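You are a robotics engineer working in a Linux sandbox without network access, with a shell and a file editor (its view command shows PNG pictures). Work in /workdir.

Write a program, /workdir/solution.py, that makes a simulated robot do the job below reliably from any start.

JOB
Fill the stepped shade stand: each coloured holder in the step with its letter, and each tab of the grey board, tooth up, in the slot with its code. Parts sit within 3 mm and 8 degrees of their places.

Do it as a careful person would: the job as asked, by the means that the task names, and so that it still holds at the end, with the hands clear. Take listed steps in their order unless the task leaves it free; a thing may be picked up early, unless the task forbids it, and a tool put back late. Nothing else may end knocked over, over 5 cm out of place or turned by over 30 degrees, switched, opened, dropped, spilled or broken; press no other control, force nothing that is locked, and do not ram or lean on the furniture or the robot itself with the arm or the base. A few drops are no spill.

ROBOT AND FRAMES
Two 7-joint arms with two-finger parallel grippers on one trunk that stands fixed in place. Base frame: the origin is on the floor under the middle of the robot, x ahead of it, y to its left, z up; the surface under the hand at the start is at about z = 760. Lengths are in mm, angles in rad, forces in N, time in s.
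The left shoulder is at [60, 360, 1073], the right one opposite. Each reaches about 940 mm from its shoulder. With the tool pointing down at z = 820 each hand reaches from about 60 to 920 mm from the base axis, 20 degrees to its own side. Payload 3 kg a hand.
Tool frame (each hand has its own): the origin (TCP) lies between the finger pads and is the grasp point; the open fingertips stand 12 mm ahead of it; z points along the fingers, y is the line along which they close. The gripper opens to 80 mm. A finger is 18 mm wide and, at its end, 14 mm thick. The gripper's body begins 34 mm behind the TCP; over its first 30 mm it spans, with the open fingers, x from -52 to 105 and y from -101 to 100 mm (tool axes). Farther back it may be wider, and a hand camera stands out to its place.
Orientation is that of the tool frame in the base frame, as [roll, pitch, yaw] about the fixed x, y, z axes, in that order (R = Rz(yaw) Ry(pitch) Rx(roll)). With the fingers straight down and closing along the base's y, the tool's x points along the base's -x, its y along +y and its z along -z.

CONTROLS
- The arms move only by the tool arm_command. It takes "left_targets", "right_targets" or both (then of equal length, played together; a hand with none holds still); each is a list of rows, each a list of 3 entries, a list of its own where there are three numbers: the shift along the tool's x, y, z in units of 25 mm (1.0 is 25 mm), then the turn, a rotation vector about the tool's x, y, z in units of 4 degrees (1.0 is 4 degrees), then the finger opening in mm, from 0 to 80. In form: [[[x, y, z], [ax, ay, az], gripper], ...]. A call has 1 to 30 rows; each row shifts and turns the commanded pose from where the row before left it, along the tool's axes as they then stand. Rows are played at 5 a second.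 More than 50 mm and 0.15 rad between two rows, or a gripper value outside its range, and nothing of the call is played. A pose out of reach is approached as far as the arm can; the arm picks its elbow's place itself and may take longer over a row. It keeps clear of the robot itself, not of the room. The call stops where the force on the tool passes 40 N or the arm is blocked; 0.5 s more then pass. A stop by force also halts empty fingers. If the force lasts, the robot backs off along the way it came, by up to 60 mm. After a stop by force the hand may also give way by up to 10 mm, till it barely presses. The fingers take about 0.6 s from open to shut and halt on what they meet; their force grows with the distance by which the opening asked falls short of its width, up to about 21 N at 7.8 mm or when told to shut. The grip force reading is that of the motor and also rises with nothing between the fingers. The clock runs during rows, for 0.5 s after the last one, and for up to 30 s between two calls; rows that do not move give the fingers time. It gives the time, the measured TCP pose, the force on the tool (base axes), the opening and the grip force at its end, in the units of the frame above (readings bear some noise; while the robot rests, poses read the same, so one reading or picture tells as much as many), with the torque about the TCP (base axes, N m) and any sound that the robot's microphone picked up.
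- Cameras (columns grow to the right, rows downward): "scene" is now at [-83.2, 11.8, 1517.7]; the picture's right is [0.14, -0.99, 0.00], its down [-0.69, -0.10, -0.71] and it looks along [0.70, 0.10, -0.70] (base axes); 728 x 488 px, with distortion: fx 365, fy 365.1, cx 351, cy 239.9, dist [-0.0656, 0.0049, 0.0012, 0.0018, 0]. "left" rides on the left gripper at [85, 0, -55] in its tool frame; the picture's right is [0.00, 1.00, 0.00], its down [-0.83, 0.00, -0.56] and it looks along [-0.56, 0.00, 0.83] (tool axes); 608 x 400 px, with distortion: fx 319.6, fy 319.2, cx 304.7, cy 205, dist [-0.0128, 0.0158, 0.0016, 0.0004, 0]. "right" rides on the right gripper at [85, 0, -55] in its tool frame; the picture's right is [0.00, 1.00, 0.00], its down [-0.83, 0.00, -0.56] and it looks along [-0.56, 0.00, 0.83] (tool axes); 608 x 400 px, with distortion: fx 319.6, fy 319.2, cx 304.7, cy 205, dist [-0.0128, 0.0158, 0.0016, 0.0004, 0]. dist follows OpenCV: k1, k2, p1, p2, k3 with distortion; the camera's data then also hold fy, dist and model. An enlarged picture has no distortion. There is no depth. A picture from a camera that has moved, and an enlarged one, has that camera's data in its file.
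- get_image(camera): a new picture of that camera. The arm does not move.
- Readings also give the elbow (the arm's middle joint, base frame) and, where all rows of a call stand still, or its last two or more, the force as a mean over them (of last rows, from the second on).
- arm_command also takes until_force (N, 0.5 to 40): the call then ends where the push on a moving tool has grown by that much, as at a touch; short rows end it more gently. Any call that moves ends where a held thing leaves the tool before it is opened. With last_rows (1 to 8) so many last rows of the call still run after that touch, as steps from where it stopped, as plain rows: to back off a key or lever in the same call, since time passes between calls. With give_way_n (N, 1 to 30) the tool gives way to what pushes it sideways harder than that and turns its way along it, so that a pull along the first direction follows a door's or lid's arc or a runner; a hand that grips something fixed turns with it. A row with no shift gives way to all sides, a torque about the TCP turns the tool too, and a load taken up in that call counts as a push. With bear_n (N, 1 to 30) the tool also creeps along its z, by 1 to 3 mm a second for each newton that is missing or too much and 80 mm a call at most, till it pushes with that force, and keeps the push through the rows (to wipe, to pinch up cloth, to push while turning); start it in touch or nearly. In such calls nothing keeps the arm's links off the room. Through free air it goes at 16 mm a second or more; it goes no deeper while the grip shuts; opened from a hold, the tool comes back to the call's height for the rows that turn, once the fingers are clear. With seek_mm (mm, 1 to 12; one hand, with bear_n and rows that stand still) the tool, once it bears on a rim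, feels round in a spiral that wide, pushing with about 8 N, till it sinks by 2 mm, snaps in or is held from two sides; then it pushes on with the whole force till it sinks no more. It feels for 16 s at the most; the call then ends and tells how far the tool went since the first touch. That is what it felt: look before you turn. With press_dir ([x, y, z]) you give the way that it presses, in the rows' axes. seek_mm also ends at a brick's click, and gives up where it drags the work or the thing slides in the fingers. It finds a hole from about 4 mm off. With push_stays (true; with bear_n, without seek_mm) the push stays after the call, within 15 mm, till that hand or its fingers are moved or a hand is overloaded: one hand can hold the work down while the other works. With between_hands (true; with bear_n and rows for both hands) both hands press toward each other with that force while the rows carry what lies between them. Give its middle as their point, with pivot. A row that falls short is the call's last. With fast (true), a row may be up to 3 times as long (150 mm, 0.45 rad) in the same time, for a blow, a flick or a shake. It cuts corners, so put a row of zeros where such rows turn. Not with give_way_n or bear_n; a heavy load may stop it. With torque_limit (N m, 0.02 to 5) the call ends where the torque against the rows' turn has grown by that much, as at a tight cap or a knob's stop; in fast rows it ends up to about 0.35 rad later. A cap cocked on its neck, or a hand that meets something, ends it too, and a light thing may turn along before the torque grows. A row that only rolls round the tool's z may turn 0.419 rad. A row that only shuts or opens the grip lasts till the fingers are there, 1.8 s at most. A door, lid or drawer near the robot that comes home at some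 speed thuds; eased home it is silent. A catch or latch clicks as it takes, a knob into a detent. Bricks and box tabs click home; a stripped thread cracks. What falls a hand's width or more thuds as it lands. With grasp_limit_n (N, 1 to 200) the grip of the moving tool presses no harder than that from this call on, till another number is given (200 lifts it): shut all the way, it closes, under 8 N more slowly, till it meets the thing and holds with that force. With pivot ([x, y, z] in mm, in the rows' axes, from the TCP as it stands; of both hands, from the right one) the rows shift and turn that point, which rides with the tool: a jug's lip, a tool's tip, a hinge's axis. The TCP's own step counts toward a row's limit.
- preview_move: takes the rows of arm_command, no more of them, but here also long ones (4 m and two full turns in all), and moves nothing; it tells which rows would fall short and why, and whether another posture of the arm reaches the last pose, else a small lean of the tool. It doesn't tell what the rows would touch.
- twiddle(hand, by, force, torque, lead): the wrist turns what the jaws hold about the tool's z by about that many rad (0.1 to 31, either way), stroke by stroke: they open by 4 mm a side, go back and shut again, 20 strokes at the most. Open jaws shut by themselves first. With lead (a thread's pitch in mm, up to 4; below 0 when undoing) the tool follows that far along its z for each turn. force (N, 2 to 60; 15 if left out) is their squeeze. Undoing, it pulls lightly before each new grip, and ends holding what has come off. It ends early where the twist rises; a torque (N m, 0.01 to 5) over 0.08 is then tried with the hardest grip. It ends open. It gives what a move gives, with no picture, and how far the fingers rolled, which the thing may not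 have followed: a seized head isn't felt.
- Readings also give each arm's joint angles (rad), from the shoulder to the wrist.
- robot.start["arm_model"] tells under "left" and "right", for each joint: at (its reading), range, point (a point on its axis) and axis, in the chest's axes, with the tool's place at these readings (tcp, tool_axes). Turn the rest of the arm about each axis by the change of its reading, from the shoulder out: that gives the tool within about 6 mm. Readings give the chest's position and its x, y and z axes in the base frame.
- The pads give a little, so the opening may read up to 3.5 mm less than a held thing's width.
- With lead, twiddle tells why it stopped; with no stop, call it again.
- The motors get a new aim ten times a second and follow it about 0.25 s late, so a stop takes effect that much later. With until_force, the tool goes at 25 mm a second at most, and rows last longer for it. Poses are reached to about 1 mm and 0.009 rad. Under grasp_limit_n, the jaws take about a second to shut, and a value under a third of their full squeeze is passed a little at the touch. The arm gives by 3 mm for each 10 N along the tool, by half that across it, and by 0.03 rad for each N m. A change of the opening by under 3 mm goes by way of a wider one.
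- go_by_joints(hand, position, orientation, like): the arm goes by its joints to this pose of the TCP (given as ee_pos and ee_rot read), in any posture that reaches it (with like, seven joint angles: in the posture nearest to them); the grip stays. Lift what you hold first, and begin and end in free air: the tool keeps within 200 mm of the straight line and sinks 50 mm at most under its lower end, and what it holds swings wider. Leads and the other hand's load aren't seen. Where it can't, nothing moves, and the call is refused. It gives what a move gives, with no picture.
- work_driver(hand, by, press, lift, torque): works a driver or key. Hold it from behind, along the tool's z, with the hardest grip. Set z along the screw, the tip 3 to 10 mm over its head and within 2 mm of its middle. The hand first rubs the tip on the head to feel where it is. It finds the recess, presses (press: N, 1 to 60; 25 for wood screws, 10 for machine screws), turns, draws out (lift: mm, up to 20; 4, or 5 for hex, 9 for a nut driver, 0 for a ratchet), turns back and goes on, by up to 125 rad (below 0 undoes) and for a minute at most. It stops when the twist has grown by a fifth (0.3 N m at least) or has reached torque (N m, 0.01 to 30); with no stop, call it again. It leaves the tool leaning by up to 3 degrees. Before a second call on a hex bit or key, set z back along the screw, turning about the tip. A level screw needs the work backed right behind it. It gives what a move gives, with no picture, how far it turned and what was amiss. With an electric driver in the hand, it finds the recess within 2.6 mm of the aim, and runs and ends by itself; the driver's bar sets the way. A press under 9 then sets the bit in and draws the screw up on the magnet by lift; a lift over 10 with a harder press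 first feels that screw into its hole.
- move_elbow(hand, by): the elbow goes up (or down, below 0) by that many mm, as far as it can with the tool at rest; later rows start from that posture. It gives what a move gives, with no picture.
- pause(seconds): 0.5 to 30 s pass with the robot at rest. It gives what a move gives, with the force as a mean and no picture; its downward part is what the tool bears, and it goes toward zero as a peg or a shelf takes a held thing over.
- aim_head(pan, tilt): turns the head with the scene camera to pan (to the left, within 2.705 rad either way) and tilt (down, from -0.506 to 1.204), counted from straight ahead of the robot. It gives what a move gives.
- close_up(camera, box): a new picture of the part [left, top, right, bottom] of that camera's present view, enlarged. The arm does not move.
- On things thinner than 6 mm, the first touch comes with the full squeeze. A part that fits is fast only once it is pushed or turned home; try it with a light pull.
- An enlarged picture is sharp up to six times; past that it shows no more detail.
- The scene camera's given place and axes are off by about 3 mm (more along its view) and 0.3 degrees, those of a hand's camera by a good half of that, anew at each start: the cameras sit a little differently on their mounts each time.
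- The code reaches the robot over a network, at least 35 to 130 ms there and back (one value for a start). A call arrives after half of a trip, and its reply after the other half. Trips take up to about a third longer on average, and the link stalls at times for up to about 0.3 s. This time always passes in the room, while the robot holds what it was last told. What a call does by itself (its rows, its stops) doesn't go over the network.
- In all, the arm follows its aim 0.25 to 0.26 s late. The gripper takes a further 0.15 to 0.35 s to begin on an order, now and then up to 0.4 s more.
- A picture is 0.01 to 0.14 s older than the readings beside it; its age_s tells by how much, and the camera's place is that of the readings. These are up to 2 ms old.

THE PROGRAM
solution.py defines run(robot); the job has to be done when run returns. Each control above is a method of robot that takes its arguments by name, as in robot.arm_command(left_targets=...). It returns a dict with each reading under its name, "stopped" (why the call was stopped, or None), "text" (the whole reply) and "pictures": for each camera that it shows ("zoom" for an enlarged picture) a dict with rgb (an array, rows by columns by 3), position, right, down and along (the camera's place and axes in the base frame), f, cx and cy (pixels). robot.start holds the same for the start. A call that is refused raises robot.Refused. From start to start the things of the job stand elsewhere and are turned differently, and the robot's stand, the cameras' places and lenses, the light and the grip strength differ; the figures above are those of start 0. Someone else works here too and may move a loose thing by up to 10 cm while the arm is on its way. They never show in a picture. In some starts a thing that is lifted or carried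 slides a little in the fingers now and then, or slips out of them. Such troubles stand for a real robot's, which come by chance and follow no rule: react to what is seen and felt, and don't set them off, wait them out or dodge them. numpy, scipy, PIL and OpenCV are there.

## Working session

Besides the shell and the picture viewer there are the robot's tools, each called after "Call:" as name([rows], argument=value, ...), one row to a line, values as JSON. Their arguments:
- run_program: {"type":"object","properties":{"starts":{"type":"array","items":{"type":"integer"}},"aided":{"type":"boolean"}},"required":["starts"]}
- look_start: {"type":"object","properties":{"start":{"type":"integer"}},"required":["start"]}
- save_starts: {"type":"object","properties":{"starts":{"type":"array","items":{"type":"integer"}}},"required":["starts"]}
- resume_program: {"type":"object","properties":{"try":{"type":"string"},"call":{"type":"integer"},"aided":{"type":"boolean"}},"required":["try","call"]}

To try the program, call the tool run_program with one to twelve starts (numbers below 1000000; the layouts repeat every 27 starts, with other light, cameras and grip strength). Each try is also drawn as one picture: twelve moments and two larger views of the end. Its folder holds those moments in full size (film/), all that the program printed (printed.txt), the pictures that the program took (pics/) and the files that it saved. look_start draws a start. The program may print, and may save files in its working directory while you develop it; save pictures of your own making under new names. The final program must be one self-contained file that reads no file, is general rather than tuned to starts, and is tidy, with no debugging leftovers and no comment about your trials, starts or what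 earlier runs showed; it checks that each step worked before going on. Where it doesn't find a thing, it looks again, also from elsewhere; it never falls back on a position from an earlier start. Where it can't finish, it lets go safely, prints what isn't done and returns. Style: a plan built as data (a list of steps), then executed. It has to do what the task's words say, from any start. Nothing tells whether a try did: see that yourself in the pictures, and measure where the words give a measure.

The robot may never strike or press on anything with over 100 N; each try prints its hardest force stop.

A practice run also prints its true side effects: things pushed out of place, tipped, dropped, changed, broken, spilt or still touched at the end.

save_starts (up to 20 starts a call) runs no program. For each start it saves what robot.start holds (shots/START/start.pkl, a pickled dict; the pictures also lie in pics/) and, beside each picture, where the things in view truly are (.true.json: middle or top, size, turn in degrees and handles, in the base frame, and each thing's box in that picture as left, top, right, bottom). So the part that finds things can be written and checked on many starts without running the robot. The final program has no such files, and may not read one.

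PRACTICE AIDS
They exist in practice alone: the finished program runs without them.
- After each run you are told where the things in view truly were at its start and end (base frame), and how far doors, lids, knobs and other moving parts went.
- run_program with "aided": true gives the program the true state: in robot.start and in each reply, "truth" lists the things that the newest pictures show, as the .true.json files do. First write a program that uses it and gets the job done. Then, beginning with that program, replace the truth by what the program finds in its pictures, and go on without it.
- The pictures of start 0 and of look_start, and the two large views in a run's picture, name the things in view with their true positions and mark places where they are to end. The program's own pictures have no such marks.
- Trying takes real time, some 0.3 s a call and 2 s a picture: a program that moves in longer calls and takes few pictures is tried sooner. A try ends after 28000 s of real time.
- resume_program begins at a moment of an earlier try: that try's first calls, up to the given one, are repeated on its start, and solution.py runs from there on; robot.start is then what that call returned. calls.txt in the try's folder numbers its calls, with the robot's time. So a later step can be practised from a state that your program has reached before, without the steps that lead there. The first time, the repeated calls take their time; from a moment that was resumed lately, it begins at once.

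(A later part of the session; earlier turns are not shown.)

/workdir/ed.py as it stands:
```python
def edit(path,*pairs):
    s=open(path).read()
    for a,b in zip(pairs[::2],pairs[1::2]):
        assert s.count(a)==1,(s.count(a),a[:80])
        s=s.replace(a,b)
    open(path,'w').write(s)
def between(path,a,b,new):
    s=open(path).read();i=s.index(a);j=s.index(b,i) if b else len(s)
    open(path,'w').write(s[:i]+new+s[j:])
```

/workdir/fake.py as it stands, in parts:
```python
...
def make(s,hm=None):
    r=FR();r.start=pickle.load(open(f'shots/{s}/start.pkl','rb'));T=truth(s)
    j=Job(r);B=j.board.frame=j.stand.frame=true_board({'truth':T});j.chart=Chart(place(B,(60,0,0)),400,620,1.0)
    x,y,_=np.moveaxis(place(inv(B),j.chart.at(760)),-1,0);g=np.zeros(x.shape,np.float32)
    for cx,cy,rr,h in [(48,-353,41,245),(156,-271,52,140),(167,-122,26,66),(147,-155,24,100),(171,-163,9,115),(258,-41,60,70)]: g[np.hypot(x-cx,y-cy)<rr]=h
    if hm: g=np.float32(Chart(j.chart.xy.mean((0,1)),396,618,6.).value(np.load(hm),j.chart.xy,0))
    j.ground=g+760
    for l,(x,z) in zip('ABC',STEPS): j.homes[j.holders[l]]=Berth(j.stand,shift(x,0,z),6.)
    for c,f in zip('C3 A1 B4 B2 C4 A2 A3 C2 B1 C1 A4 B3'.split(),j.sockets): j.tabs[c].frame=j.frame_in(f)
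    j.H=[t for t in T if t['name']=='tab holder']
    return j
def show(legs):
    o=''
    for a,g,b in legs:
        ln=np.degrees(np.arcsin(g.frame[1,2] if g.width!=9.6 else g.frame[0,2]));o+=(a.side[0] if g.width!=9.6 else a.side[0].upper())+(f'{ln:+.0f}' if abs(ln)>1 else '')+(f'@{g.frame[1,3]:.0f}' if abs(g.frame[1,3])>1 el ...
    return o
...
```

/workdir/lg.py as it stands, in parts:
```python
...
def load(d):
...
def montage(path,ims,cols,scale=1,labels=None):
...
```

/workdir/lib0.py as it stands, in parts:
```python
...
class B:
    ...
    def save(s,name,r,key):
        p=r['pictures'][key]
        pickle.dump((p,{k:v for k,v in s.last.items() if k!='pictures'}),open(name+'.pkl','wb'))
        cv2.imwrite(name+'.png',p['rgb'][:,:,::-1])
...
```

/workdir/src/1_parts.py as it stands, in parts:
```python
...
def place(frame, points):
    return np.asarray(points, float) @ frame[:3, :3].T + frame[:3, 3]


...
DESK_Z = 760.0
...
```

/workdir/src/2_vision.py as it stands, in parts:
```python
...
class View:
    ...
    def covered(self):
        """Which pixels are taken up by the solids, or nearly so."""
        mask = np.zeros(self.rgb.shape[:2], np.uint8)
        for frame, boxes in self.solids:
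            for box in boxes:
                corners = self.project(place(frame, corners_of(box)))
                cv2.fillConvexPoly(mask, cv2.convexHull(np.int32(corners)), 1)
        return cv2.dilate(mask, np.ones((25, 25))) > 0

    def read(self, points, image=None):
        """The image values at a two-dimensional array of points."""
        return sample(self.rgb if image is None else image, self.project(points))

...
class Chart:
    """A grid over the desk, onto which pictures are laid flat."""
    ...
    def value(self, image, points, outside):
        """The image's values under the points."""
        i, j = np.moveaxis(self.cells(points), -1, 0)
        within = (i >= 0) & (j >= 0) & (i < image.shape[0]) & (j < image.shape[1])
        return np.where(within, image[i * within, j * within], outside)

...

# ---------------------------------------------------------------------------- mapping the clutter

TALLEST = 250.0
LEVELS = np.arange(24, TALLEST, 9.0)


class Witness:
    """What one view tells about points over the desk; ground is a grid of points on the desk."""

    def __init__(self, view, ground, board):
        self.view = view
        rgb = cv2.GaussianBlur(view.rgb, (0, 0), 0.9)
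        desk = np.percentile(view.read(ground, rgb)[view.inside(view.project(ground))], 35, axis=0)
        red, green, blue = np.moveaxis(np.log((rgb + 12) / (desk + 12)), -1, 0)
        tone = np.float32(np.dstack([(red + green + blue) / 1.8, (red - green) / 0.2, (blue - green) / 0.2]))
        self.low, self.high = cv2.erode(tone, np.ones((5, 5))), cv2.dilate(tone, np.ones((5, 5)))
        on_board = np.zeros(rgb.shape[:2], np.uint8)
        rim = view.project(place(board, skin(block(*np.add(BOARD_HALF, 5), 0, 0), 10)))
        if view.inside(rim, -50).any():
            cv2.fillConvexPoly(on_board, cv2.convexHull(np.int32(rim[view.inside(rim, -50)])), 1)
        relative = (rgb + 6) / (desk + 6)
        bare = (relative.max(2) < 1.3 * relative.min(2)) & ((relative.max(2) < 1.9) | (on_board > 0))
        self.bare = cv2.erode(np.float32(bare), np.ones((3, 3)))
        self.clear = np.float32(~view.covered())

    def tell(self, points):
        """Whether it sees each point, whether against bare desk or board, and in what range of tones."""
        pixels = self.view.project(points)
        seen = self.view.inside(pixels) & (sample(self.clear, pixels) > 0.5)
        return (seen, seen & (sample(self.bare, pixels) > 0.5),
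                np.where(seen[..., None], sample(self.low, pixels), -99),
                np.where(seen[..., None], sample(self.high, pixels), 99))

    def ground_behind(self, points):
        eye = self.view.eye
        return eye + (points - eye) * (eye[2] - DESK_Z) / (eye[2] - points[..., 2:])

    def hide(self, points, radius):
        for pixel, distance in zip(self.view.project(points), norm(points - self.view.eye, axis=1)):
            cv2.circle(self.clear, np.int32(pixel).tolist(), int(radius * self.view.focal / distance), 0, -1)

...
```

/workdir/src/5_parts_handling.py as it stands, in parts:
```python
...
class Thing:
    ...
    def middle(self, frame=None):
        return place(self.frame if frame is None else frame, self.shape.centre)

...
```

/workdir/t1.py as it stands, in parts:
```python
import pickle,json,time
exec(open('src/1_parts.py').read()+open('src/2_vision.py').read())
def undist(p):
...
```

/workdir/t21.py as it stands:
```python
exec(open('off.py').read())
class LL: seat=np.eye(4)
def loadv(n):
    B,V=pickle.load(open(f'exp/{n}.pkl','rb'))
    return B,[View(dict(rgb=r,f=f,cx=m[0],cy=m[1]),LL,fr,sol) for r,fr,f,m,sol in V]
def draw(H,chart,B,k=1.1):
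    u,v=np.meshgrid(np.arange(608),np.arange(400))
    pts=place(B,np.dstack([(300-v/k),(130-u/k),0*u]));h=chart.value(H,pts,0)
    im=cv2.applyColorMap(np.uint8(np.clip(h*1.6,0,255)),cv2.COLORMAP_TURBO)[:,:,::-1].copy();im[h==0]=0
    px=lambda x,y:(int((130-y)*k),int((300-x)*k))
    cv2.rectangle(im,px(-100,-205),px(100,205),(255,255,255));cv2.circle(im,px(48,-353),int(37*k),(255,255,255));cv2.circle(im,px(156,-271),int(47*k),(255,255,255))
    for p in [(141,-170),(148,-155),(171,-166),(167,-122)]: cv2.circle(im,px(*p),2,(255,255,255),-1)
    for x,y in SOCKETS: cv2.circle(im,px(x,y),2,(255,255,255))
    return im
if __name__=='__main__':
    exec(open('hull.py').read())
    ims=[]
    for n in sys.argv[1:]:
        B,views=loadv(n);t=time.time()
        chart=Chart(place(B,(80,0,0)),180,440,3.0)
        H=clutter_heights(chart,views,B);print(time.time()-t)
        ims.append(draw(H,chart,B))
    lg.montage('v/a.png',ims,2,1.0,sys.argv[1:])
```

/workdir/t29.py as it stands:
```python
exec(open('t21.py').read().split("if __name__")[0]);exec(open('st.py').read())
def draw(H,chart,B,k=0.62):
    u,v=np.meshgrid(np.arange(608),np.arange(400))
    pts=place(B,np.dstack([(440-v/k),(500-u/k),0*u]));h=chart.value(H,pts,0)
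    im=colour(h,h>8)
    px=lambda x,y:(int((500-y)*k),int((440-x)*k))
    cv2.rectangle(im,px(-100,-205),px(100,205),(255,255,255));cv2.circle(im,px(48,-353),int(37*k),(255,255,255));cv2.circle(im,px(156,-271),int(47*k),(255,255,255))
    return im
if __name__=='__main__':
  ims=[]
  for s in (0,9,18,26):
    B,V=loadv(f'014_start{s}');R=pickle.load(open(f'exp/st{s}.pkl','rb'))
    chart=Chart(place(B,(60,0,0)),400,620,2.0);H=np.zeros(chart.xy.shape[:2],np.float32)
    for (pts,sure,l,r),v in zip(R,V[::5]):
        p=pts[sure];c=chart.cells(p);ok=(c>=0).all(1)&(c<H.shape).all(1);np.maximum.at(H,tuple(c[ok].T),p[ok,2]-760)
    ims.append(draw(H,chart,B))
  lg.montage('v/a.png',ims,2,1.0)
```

View /workdir/v/a.png

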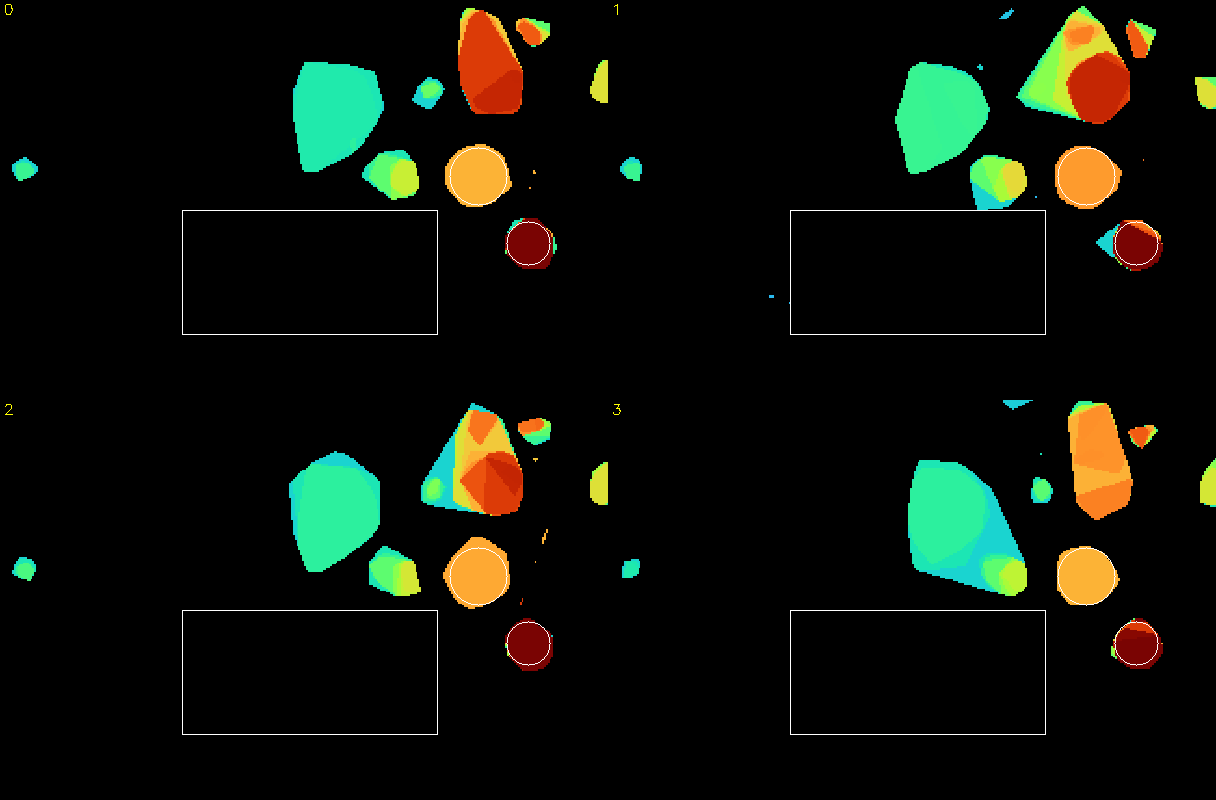

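```bash
cd /workdir && cp -r src src_013b && python3 - <<'E'
from ed import *
between('src/2_vision.py','# ---------------------------------------------------------------------------- mapping the clutter',None,'''# ---------------------------------------------------------------------------- mapping the clutter

BASELINE = 30.0
LOWEST, TALLEST = 44.0, 280.0


def texture(view):
    """The colours and shading slopes of a picture; these do not change with the exposure."""
    red, green, blue = cv2.split(cv2.GaussianBlur(np.log(view.rgb + 15), (0, 0), 0.8))
    grey = (red + green + blue) / 12
    return np.dstack([red - green, blue - green, cv2.Sobel(grey, -1, 1, 0), cv2.Sobel(grey, -1, 0, 1)])


def mismatches(view, others, nearnesses):
    """For each inverse depth and pixel, how much the other views differ from the view there."""
    size, own = view.rgb.shape[1::-1], texture(view)
    lens = np.array([[view.focal, 0, view.middle[0]], [0, view.focal, view.middle[1]], [0, 0, 1]])
    costs = np.zeros((len(nearnesses), *size[::-1]), np.float32)
    for other in others:
        motion, image = inv(other.frame) @ view.frame, texture(other)
        clear = np.float32(~other.covered())
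        for cost, nearness in zip(costs, nearnesses):
            plane = lens @ (motion[:3, :3] + np.outer(motion[:3, 3], (0, 0, nearness))) @ inv(lens)
            there, seen = (cv2.warpPerspective(layer, inv(plane), size) for layer in (image, clear))
            difference = cv2.transform(cv2.absdiff(there, own), np.ones((1, 4)))
            cost += cv2.blur(np.minimum(difference, 0.35), (5, 5)) / len(others) + (seen < 0.5)
    return costs


def surface_points(view, others):
    """Points, in the camera's frame, on the edges that views from close by also show."""
    nearnesses = np.arange(1 / 1000, 1 / 110, 0.75 / (BASELINE * view.focal))
    costs = mismatches(view, others, nearnesses)
    best = np.clip(costs.argmin(0), 2, len(costs) - 3)
    around = best + np.arange(-2, 3)[:, None, None]
    _, before, least, after, _ = np.take_along_axis(costs, around, 0)
    np.put_along_axis(costs, around, 1, 0)
    rival = costs.min(0)
    level = best + 0.5 * (before - after) / np.maximum(before + after - 2 * least, 1e-6)
    sure = (rival > 1.35 * least + 0.009) & (np.max([before, after, rival], 0) < 1) & ~view.covered()
    patches = np.int16(16 * sure * np.clip(level, 0, len(costs)))
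    cv2.filterSpeckles(patches, 0, 60, 16)
    slope = np.hypot(*(norm(cv2.Sobel(view.tone, -1, *order), axis=2) for order in ((1, 0), (0, 1))))
    rows, columns = np.nonzero((patches > 0) & (slope > 0.5 * cv2.dilate(slope, np.ones((7, 7)))))
    rays = np.c_[(np.c_[columns, rows] - view.middle) / view.focal, np.ones(len(rows))]
    return rays / np.interp(level[rows, columns], range(len(costs)), nearnesses)[:, None]


def clutter_heights(chart, points):
    """How high things stand over the desk, given points on their edges; outlines are filled in."""
    levels = np.arange(LOWEST, TALLEST, 4.0)
    edges = [np.r_[line - chart.step / 2, line[-1] + chart.step / 2]
             for line in (chart.xy[:, 0, 0], chart.xy[0, :, 1])]
    counts = np.histogramdd(points, edges + [DESK_Z + levels])[0]
    tops = (((counts > 0) & (27 * ndimage.uniform_filter(counts, 3) > 7.5)) * levels[1:]).max(2)
    heights = np.zeros(tops.shape, np.float32)
    for level in levels[1::2]:
        blobs, count = ndimage.label(ndimage.binary_dilation(tops >= level, iterations=3))
        for cells in ((blobs == k + 1) & (tops >= level) for k in range(count)):
            if cells.sum() < 12 and not heights[cells].any():
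                tops[cells] = 0
                continue
            filled = np.zeros_like(heights)
            hull = cv2.convexHull(cv2.findNonZero(np.uint8(cells)))
            cv2.fillConvexPoly(filled, hull, min(tops[cells].max(), 1.25 * level))
            heights = np.maximum(heights, filled)
    return heights


''')
edit('src/2_vision.py','np.ones((25, 25))) > 0','np.ones((19, 19))) > 0')
E
cat > t32.py <<'E'
exec(open('t29.py').read().split("if __name__=='__main__':\n  ims")[0].replace("exec(open('st.py').read())","exec(open('st.py').read().split('full\\n')[-1][open('st.py').read().index('def colour'):])"))
ims=[]
for s in (0,9,18,26):
    B,V=loadv(f'014_start{s}');t=time.time()
    P=np.vstack([place(V[k].frame,surface_points(V[k],V[k+1:k+3])) for k in range(0,50,5)]);L=place(inv(B),P)
    np.save(f'exp/pts{s}.npy',L.astype(np.float32))
    chart=Chart(place(B,(60,0,0)),399,621,3.0);x,y,_=L.T
    H=clutter_heights(chart,P[(x>-100)&((x>100)|(abs(y)>205))]);print(time.time()-t,len(P));np.save(f'exp/H{s}.npy',H)
    ims.append(draw(H,chart,B))
lg.montage('v/a.png',ims,2,1.0)
E
export OMP_NUM_THREADS=1; python3 t32.py
```

```text
38.67999196052551 302652
36.175601959228516 286650
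29.247864723205566 252663
30.38482165336609 259629
```

View /workdir/v/a.png

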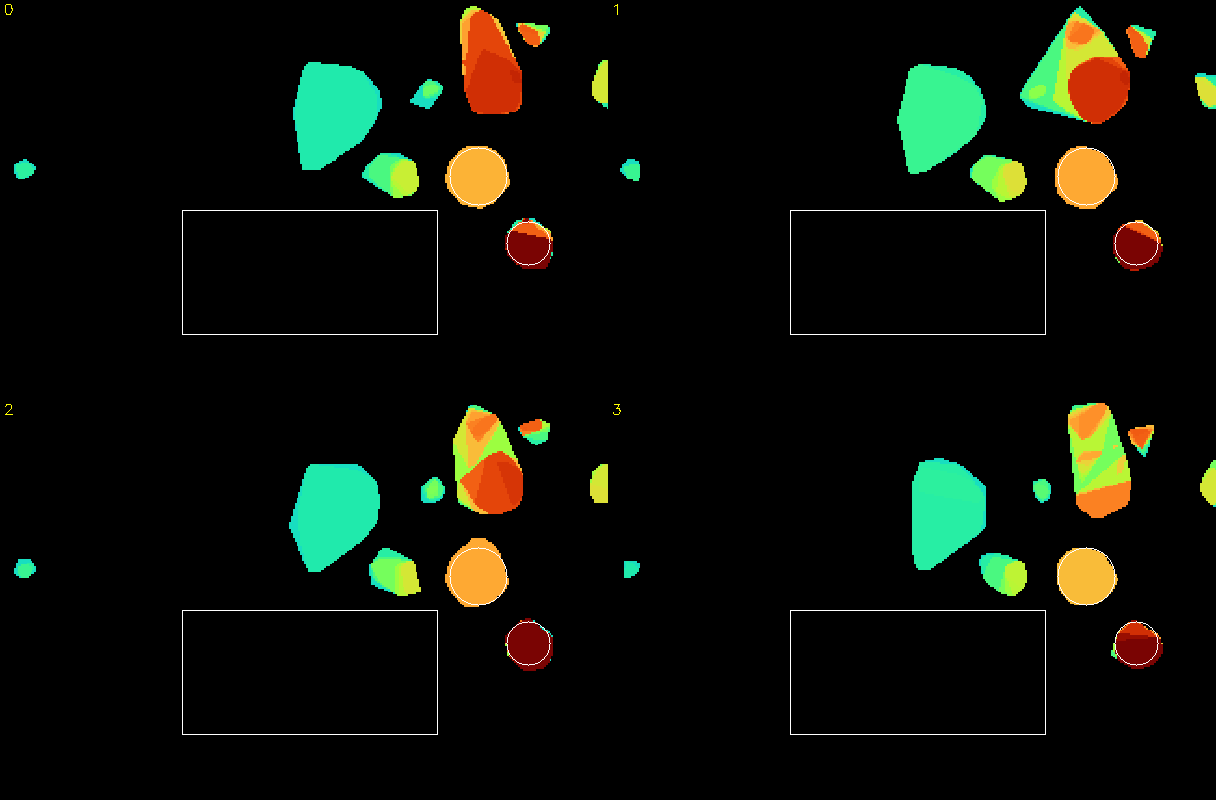

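```bash
cd /workdir && export OMP_NUM_THREADS=1 && python3 - <<'E'
from ed import *
edit('src/2_vision.py','min(tops[cells].max(), 1.25 * level)','min(tops[cells].max(), level * (1 + level / 270))')
edit('fake.py',"    if hm: g=np.float32(Chart(j.chart.xy.mean((0,1)),396,618,6.).value(np.load(hm),j.chart.xy,0))",
"""    if hm!='ideal':
        L=np.load(f'exp/pts{(0,9,18,26)[s%4] if hm is None else hm}.npy');ch=Chart(place(B,(60,0,0)),399,621,3.0);x,y,_=L.T
        g=np.float32(ch.value(clutter_heights(ch,place(B,L[(x>-100)&((x>100)|(abs(y)>205))])),j.chart.xy,0))""")
E
time python3 fake.py $(seq 0 26)
```

```text
0 [640. 110.] A:l-15@20 B:l-15 C:l | A:l+15@-20 B:l+15 C:l-15 | A4:L+8 A1:l A2:l A3:r+8 B3:R+8 B1:l B2:l-8 B4:l C1:L-15 C2:l+15 C3:l-8 C4:l 22
1 [640. -40.] A:r B:r@-37r@-37 C:r | A:r-15 B:r@37l@37 C:r+15 | A4:R+8 A1:r A3:r A2:l B3:R B1:r B4:r B2:l-8 C3:l-8 C4:l C2:r C1:FAIL 57
2 [690.  10.] A:l@-37 B:l@-20 C:l | A:l-15 B:l@20 C:l-15 | A4:R+8 A3:r+8 A1:l A2:l B3:R+8 B1:r B2:l-8 B4:l C3:l-8 C4:l-15 C2:r+8 C1:FAIL 22
3 [640.  10.] A:r-45 B:r C:l | A:r@-37 B:l+15 C:l | A4:L+8 A1:l A2:l A3:r+8 B3:R+8 B1:r B2:l-8 B4:l C3:l-8 C4:l C2:r C1:FAIL 22
4 [690. -40.] A:r+45@-37l@-20 B:r@-37 C:r | A:r-45@37r@20 B:r@37 C:r+15 | A4:R+8 A3:r+8 A1:l A2:l B3:R+8 B1:r B2:l-8 B4:l C3:l-15 C4:l-23 C2:r C1:FAIL 53
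5 [740. 110.] A:l B:l-15 C:l@-20 | A:l B:l C:l@20 | A4:R+15 A1:l A2:l A3:l+7 B3:R+23 B1:l-8 B2:l-8 B4:l C2:l-15 C3:l-8 C4:l-15 C1:FAIL 19
6 [690.  10.] A:FAIL B:l@-20 C:l | A:FAIL B:l@20 C:l | A4:R+8 A3:r+8 A1:l A2:l B3:R+8 B1:r B2:l-8 B4:l C3:l-8 C4:l-15 C2:r+8 C1:FAIL 24
7 [740. -90.] A:FAIL B:l-30 C:r+15 | A:FAIL B:l-30@20 C:r | A4:R+8 A3:r+8 A1:l-8 A2:l-8 B2:R+15 B4:R+15 B1:r B3:R+8r C2:r+15 C4:l-15R+15 C3:l-8r+15 C1:FAIL 26
8 [640. -90.] A:l B:l C:r-30@-20 | A:r+15 B:l C:r+15@20 | A4:R+8 A1:r A2:r A3:r+8 B3:R+8 B1:r B4:r B2:l-8 C1:R-15 C2:r C4:r+15 C3:l-8 14
9 [640. -40.] A:r-45@37l@20 B:l C:FAIL | A:r+45@-37l@-20 B:l C:FAIL | A4:L+23 A1:l A2:l A3:r B3:R B1:r B4:r B2:l-8 C3:l-8 C4:l C2:r C1:FAIL 51
10 [640. 110.] A:l+15 B:l C:l | A:l B:l-15 C:l-15 | A4:L+8 A1:l A2:l A3:r+8 B3:R+8 B1:l B2:l-8 B4:l C1:L-15 C2:l+15 C3:l-8 C4:l 22
11 [690.  60.] A:l-30@37r@20 B:l-15@20 C:l | A:l+30@-37l@-20 B:l+15@-20 C:l | A4:R+8 A3:r+8 A1:l A2:l B3:R+8 B1:l-8 B2:l-8 B4:l C3:l-8 C2:l+7 C4:l C1:FAIL 74
12 [690. -40.] A:r@-20 B:l@37 C:r | A:r@37 B:l@-37 C:r+15 | A4:R+8 A3:r+8 A1:l A2:l B3:R+8 B1:r B2:l-8 B4:l C3:l-15 C4:l-23 C2:r C1:FAIL 22
13 [690.  60.] A:l B:l-15@37 C:l | A:l B:l+15@-37 C:l-15 | A4:L+15 A1:l A2:l A3:r B3:R+15 B1:l-8 B2:l-8 B4:l C2:l+7 C3:l-8 C4:l C1:FAIL 20
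14 [740. 110.] A:l+15 B:l C:l | A:l B:l C:l-15 | A4:R+8 A1:l A2:l A3:l+7 B3:R+23 B1:l-8 B2:l-8 B4:l C2:l-15 C3:l-8 C4:l-15 C1:FAIL 16
15 [740.  60.] A:l B:l+30@-20l C:l-15 | A:l B:l@37 C:l-15 | A4:R+8 A3:r+8 A1:l A2:l B1:L+15 B3:R+15 B2:l-8 B4:l C2:l-22 C3:l-15 C4:l-23 C1:FAIL 35
16 [740. 110.] A:l-30 B:l-15@20 C:l | A:l+30 B:l+15@-20 C:l | A4:R+8 A1:l A2:l A3:l+7 B3:R+23 B1:l-8 B2:l-8 B4:l C2:l-15 C3:l-8 C4:l-15 C1:FAIL 19
17 [740. 110.] A:l-45@37l@37 B:l+15 C:l | A:l+45@-37l+45 B:l C:l-15@20 | A4:R+15 A1:l A2:l A3:l+7 B3:R+23 B1:l-8 B2:l-8 B4:l C2:l-15 C3:l-8 C4:l-15 C1:FAIL 36
Still running in the background as job /tmp/bash_jobs.1000/acfe591b9c26 (pid 4241).
```

```bash
sleep 200; cat /tmp/bash_jobs.1000/acfe591b9c26/stdout | tail -9; cd /workdir; grep -E "hover|gripped|held|settled|entered|carrier|inspect" runs/013_start0/notes.txt | cut -c1-150 | sed -n 20,62p
```

```text
18 [690.  60.] A:FAIL B:r@-37 C:l | A:FAIL B:l-15 C:l | A4:R+8 A3:r+8 A1:l A2:l B3:R+8 B1:l-8 B2:l-8 B4:l C3:l-8 C2:l+7 C4:l C1:FAIL 15
19 [640. -40.] A:r-15@20l@37 B:r C:r | A:r+15@-20r@-37 B:r C:r | A4:R+8 A1:r A3:r+8 A2:l B3:R+8 B1:r B4:r B2:l-8 C1:R-15 C2:r C3:l-8 C4:l 39
20 [740. -90.] A:r B:l@-20r@-20 C:r+15 | A:r-15 B:l-45 C:r+15 | A4:R+8 A3:r+8 A1:l-8 A2:l-8 B2:R+15 B4:R+15 B1:r B3:R+8r C2:r+15 C4:l-15R+15 C3:l-8r+15 C1:FAIL 43
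21 [690.  60.] A:r+45@-20r@-20 B:l-15 C:l+15 | A:r-45@20l@20 B:l C:l@37 | A4:L+15 A1:l A2:l A3:r B3:R+15 B1:l-8 B2:l-8 B4:l C2:l+7 C3:l-8 C4:l C1:FAIL 55
22 [690.  10.] A:l B:l+15 C:l | A:l-15 B:l C:l-15 | A4:R+8 A3:r+8 A1:l A2:l B3:R+8 B1:r B2:l-8 B4:l C3:l-8 C4:l-15 C2:r+8 C1:FAIL 20
23 [740.  60.] A:FAIL B:l@20 C:l-30@-37 | A:FAIL B:l@-20 C:l@20 | A4:R+8 A3:r+8 A1:l A2:l B1:L+15 B3:R+15 B2:l-8 B4:l C2:l-22 C3:l-15 C4:l-23 C1:FAIL 15
24 [740. 110.] A:l B:l@-20 C:l | A:l B:l@20 C:l-15 | A4:R+8 A1:l A2:l A3:l+7 B3:R+23 B1:l-8 B2:l-8 B4:l C2:l-15 C3:l-8 C4:l-15 C1:FAIL 17
25 [640.  10.] A:r@-20 B:r+15@-37 C:r+15@-20 | A:r@20 B:r-15@37 C:r@20 | A4:L+15 A1:l A2:l A3:r B3:R B1:r B2:l-8 B4:l C3:l-8 C4:l C2:r C1:FAIL 17
26 [690.  10.] A:FAIL B:l@-20 C:l | A:FAIL B:l C:l-15 | A4:R+8 A3:r+8 A1:l A2:l B3:R+8 B1:r B2:l-8 B4:l C3:l-8 C4:l-15 C2:r+8 C1:FAIL 14
[95 t200.9] carrier holder B 0.93 [-0.05, 0.34, 0.0] -0.05
[97 t206.1] hover holder C 0.86 [-0.74, -0.25, 0.7] [2.17, 1.19, 0.29]
[100 t211.5] gripped holder C 23.8 0.53 -0.23 [-1.1, 0.3, -0.1]
[104 t215.7] held holder C 23.8 0.83 [0.06, 0.26, 0.1] [0.58, 0.34, -0.17]
[104 t215.7] carrier the stand 0.75 [-0.1, -0.42, 0.01] -0.12
[105 t217.0] settled 2.5 [-0.01, -0.43, 0.36]
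[106 t218.2] entered False [0.26, 0.67, 2.66] [-0.2, 2.1, -0.4] 23.8
[110 t224.4] carrier the stand 0.94 [0.24, 0.48, -0.0] 0.08
[110 t224.4] inspect holder C 0.9 [-0.11, -0.0, 0.43] [-1.26, 0.39, -0.71]
[110 t224.4] carrier holder C 0.92 [0.11, 0.2, 0.01] -0.27
[112 t229.4] hover tab A4 1.0 [0.09, -0.03, -0.08] [0.02, 0.4, 0.12]
[116 t235.3] gripped tab A4 8.9 -0.02 0.01 [0.0, 0.2, -0.2]
[119 t239.0] held tab A4 8.9 0.94 [0.15, -0.02, 0.08] [0.76, -0.0, 0.05]
[119 t239.0] carrier holder A 0.82 [0.35, 0.18, 0.04] 0.04
[122 t242.4] settled 2.5 [-0.05, 0.07, -0.0]
[123 t244.2] entered False [-0.45, -0.03, 2.3] [0.3, -0.2, -0.4] 8.9
[127 t249.0] inspect tab A4 0.97 [-1.08, -0.17, 0.78] [0.03, -0.01, 0.83]
[129 t253.7] hover tab A1 0.98 [0.44, 3.22, 0.48] [0.41, 0.15, 1.33]
[132 t258.6] gripped tab A1 2.5 0.28 -0.22 [0.9, -0.2, -0.1]
[135 t262.2] held tab A1 2.6 0.97 [0.02, -0.29, 0.16] [-0.14, -0.07, 0.38]
[135 t262.2] carrier holder A 0.91 [-0.73, -1.25, 0.02] 0.23
[137 t264.5] settled 2.5 [-0.05, -0.13, 0.02]
[138 t266.3] entered False [0.25, -0.39, 3.12] [0.9, 2.5, -0.6] 2.7
[143 t274.1] inspect tab A1 0.96 [0.91, 0.21, 0.22] [-0.05, 0.42, 0.29]
[145 t278.6] hover tab A2 0.91 [-2.91, 0.64, 0.05] [-0.14, 0.56, -0.48]
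[151 t286.4] gripped tab A2 2.7 0.19 0.13 [0.3, 0.4, -0.3]
[154 t290.8] held tab A2 2.7 0.96 [-0.0, -0.02, 0.08] [0.2, 0.23, 0.47]
[154 t290.8] carrier holder A 0.91 [0.18, 0.24, 0.01] -0.33
[157 t294.2] settled 2.5 [-0.26, -0.16, -0.26]
[158 t296.0] entered False [-0.39, 0.44, 3.04] [0.0, -0.5, -0.7] 2.7
[163 t303.7] inspect tab A2 0.94 [-0.21, 0.6, 0.9] [0.23, 0.13, 0.96]
[167 t315.3] hover tab A3 0.96 [-0.73, 0.59, 0.15] [0.49, 0.8, 1.45]
[173 t323.1] gripped tab A3 2.4 0.28 -0.4 [0.2, 0.5, 0.0]
[176 t326.9] held tab A3 2.4 0.87 [-0.22, -0.09, 0.3] [-0.79, -0.81, -0.0]
[176 t326.9] carrier holder A 0.94 [0.06, 0.49, 0.04] 0.01
[178 t329.3] settled 2.5 [-0.01, -0.14, 0.33]
[179 t331.1] entered False [0.09, -0.05, 2.13] [-0.5, -3.3, 0.4] 2.4
[183 t338.0] inspect tab A3 0.91 [0.51, 0.47, -0.39] [0.15, 0.48, 1.11]
[185 t343.0] hover tab B3 0.99 [-0.88, -0.31, 0.58] [-0.12, -0.18, -0.09]
[189 t349.0] gripped tab B3 2.7 -0.18 0.26 [-1.5, 0.7, 0.3]
[192 t352.6] held tab B3 2.7 0.91 [-0.14, 0.36, 0.01] [0.61, 0.14, 0.35]
[192 t352.6] carrier holder B 0.83 [-0.1, -0.11, 0.0] -0.74
[194 t354.8] settled 2.5 [-0.19, -0.51, 0.34]
```

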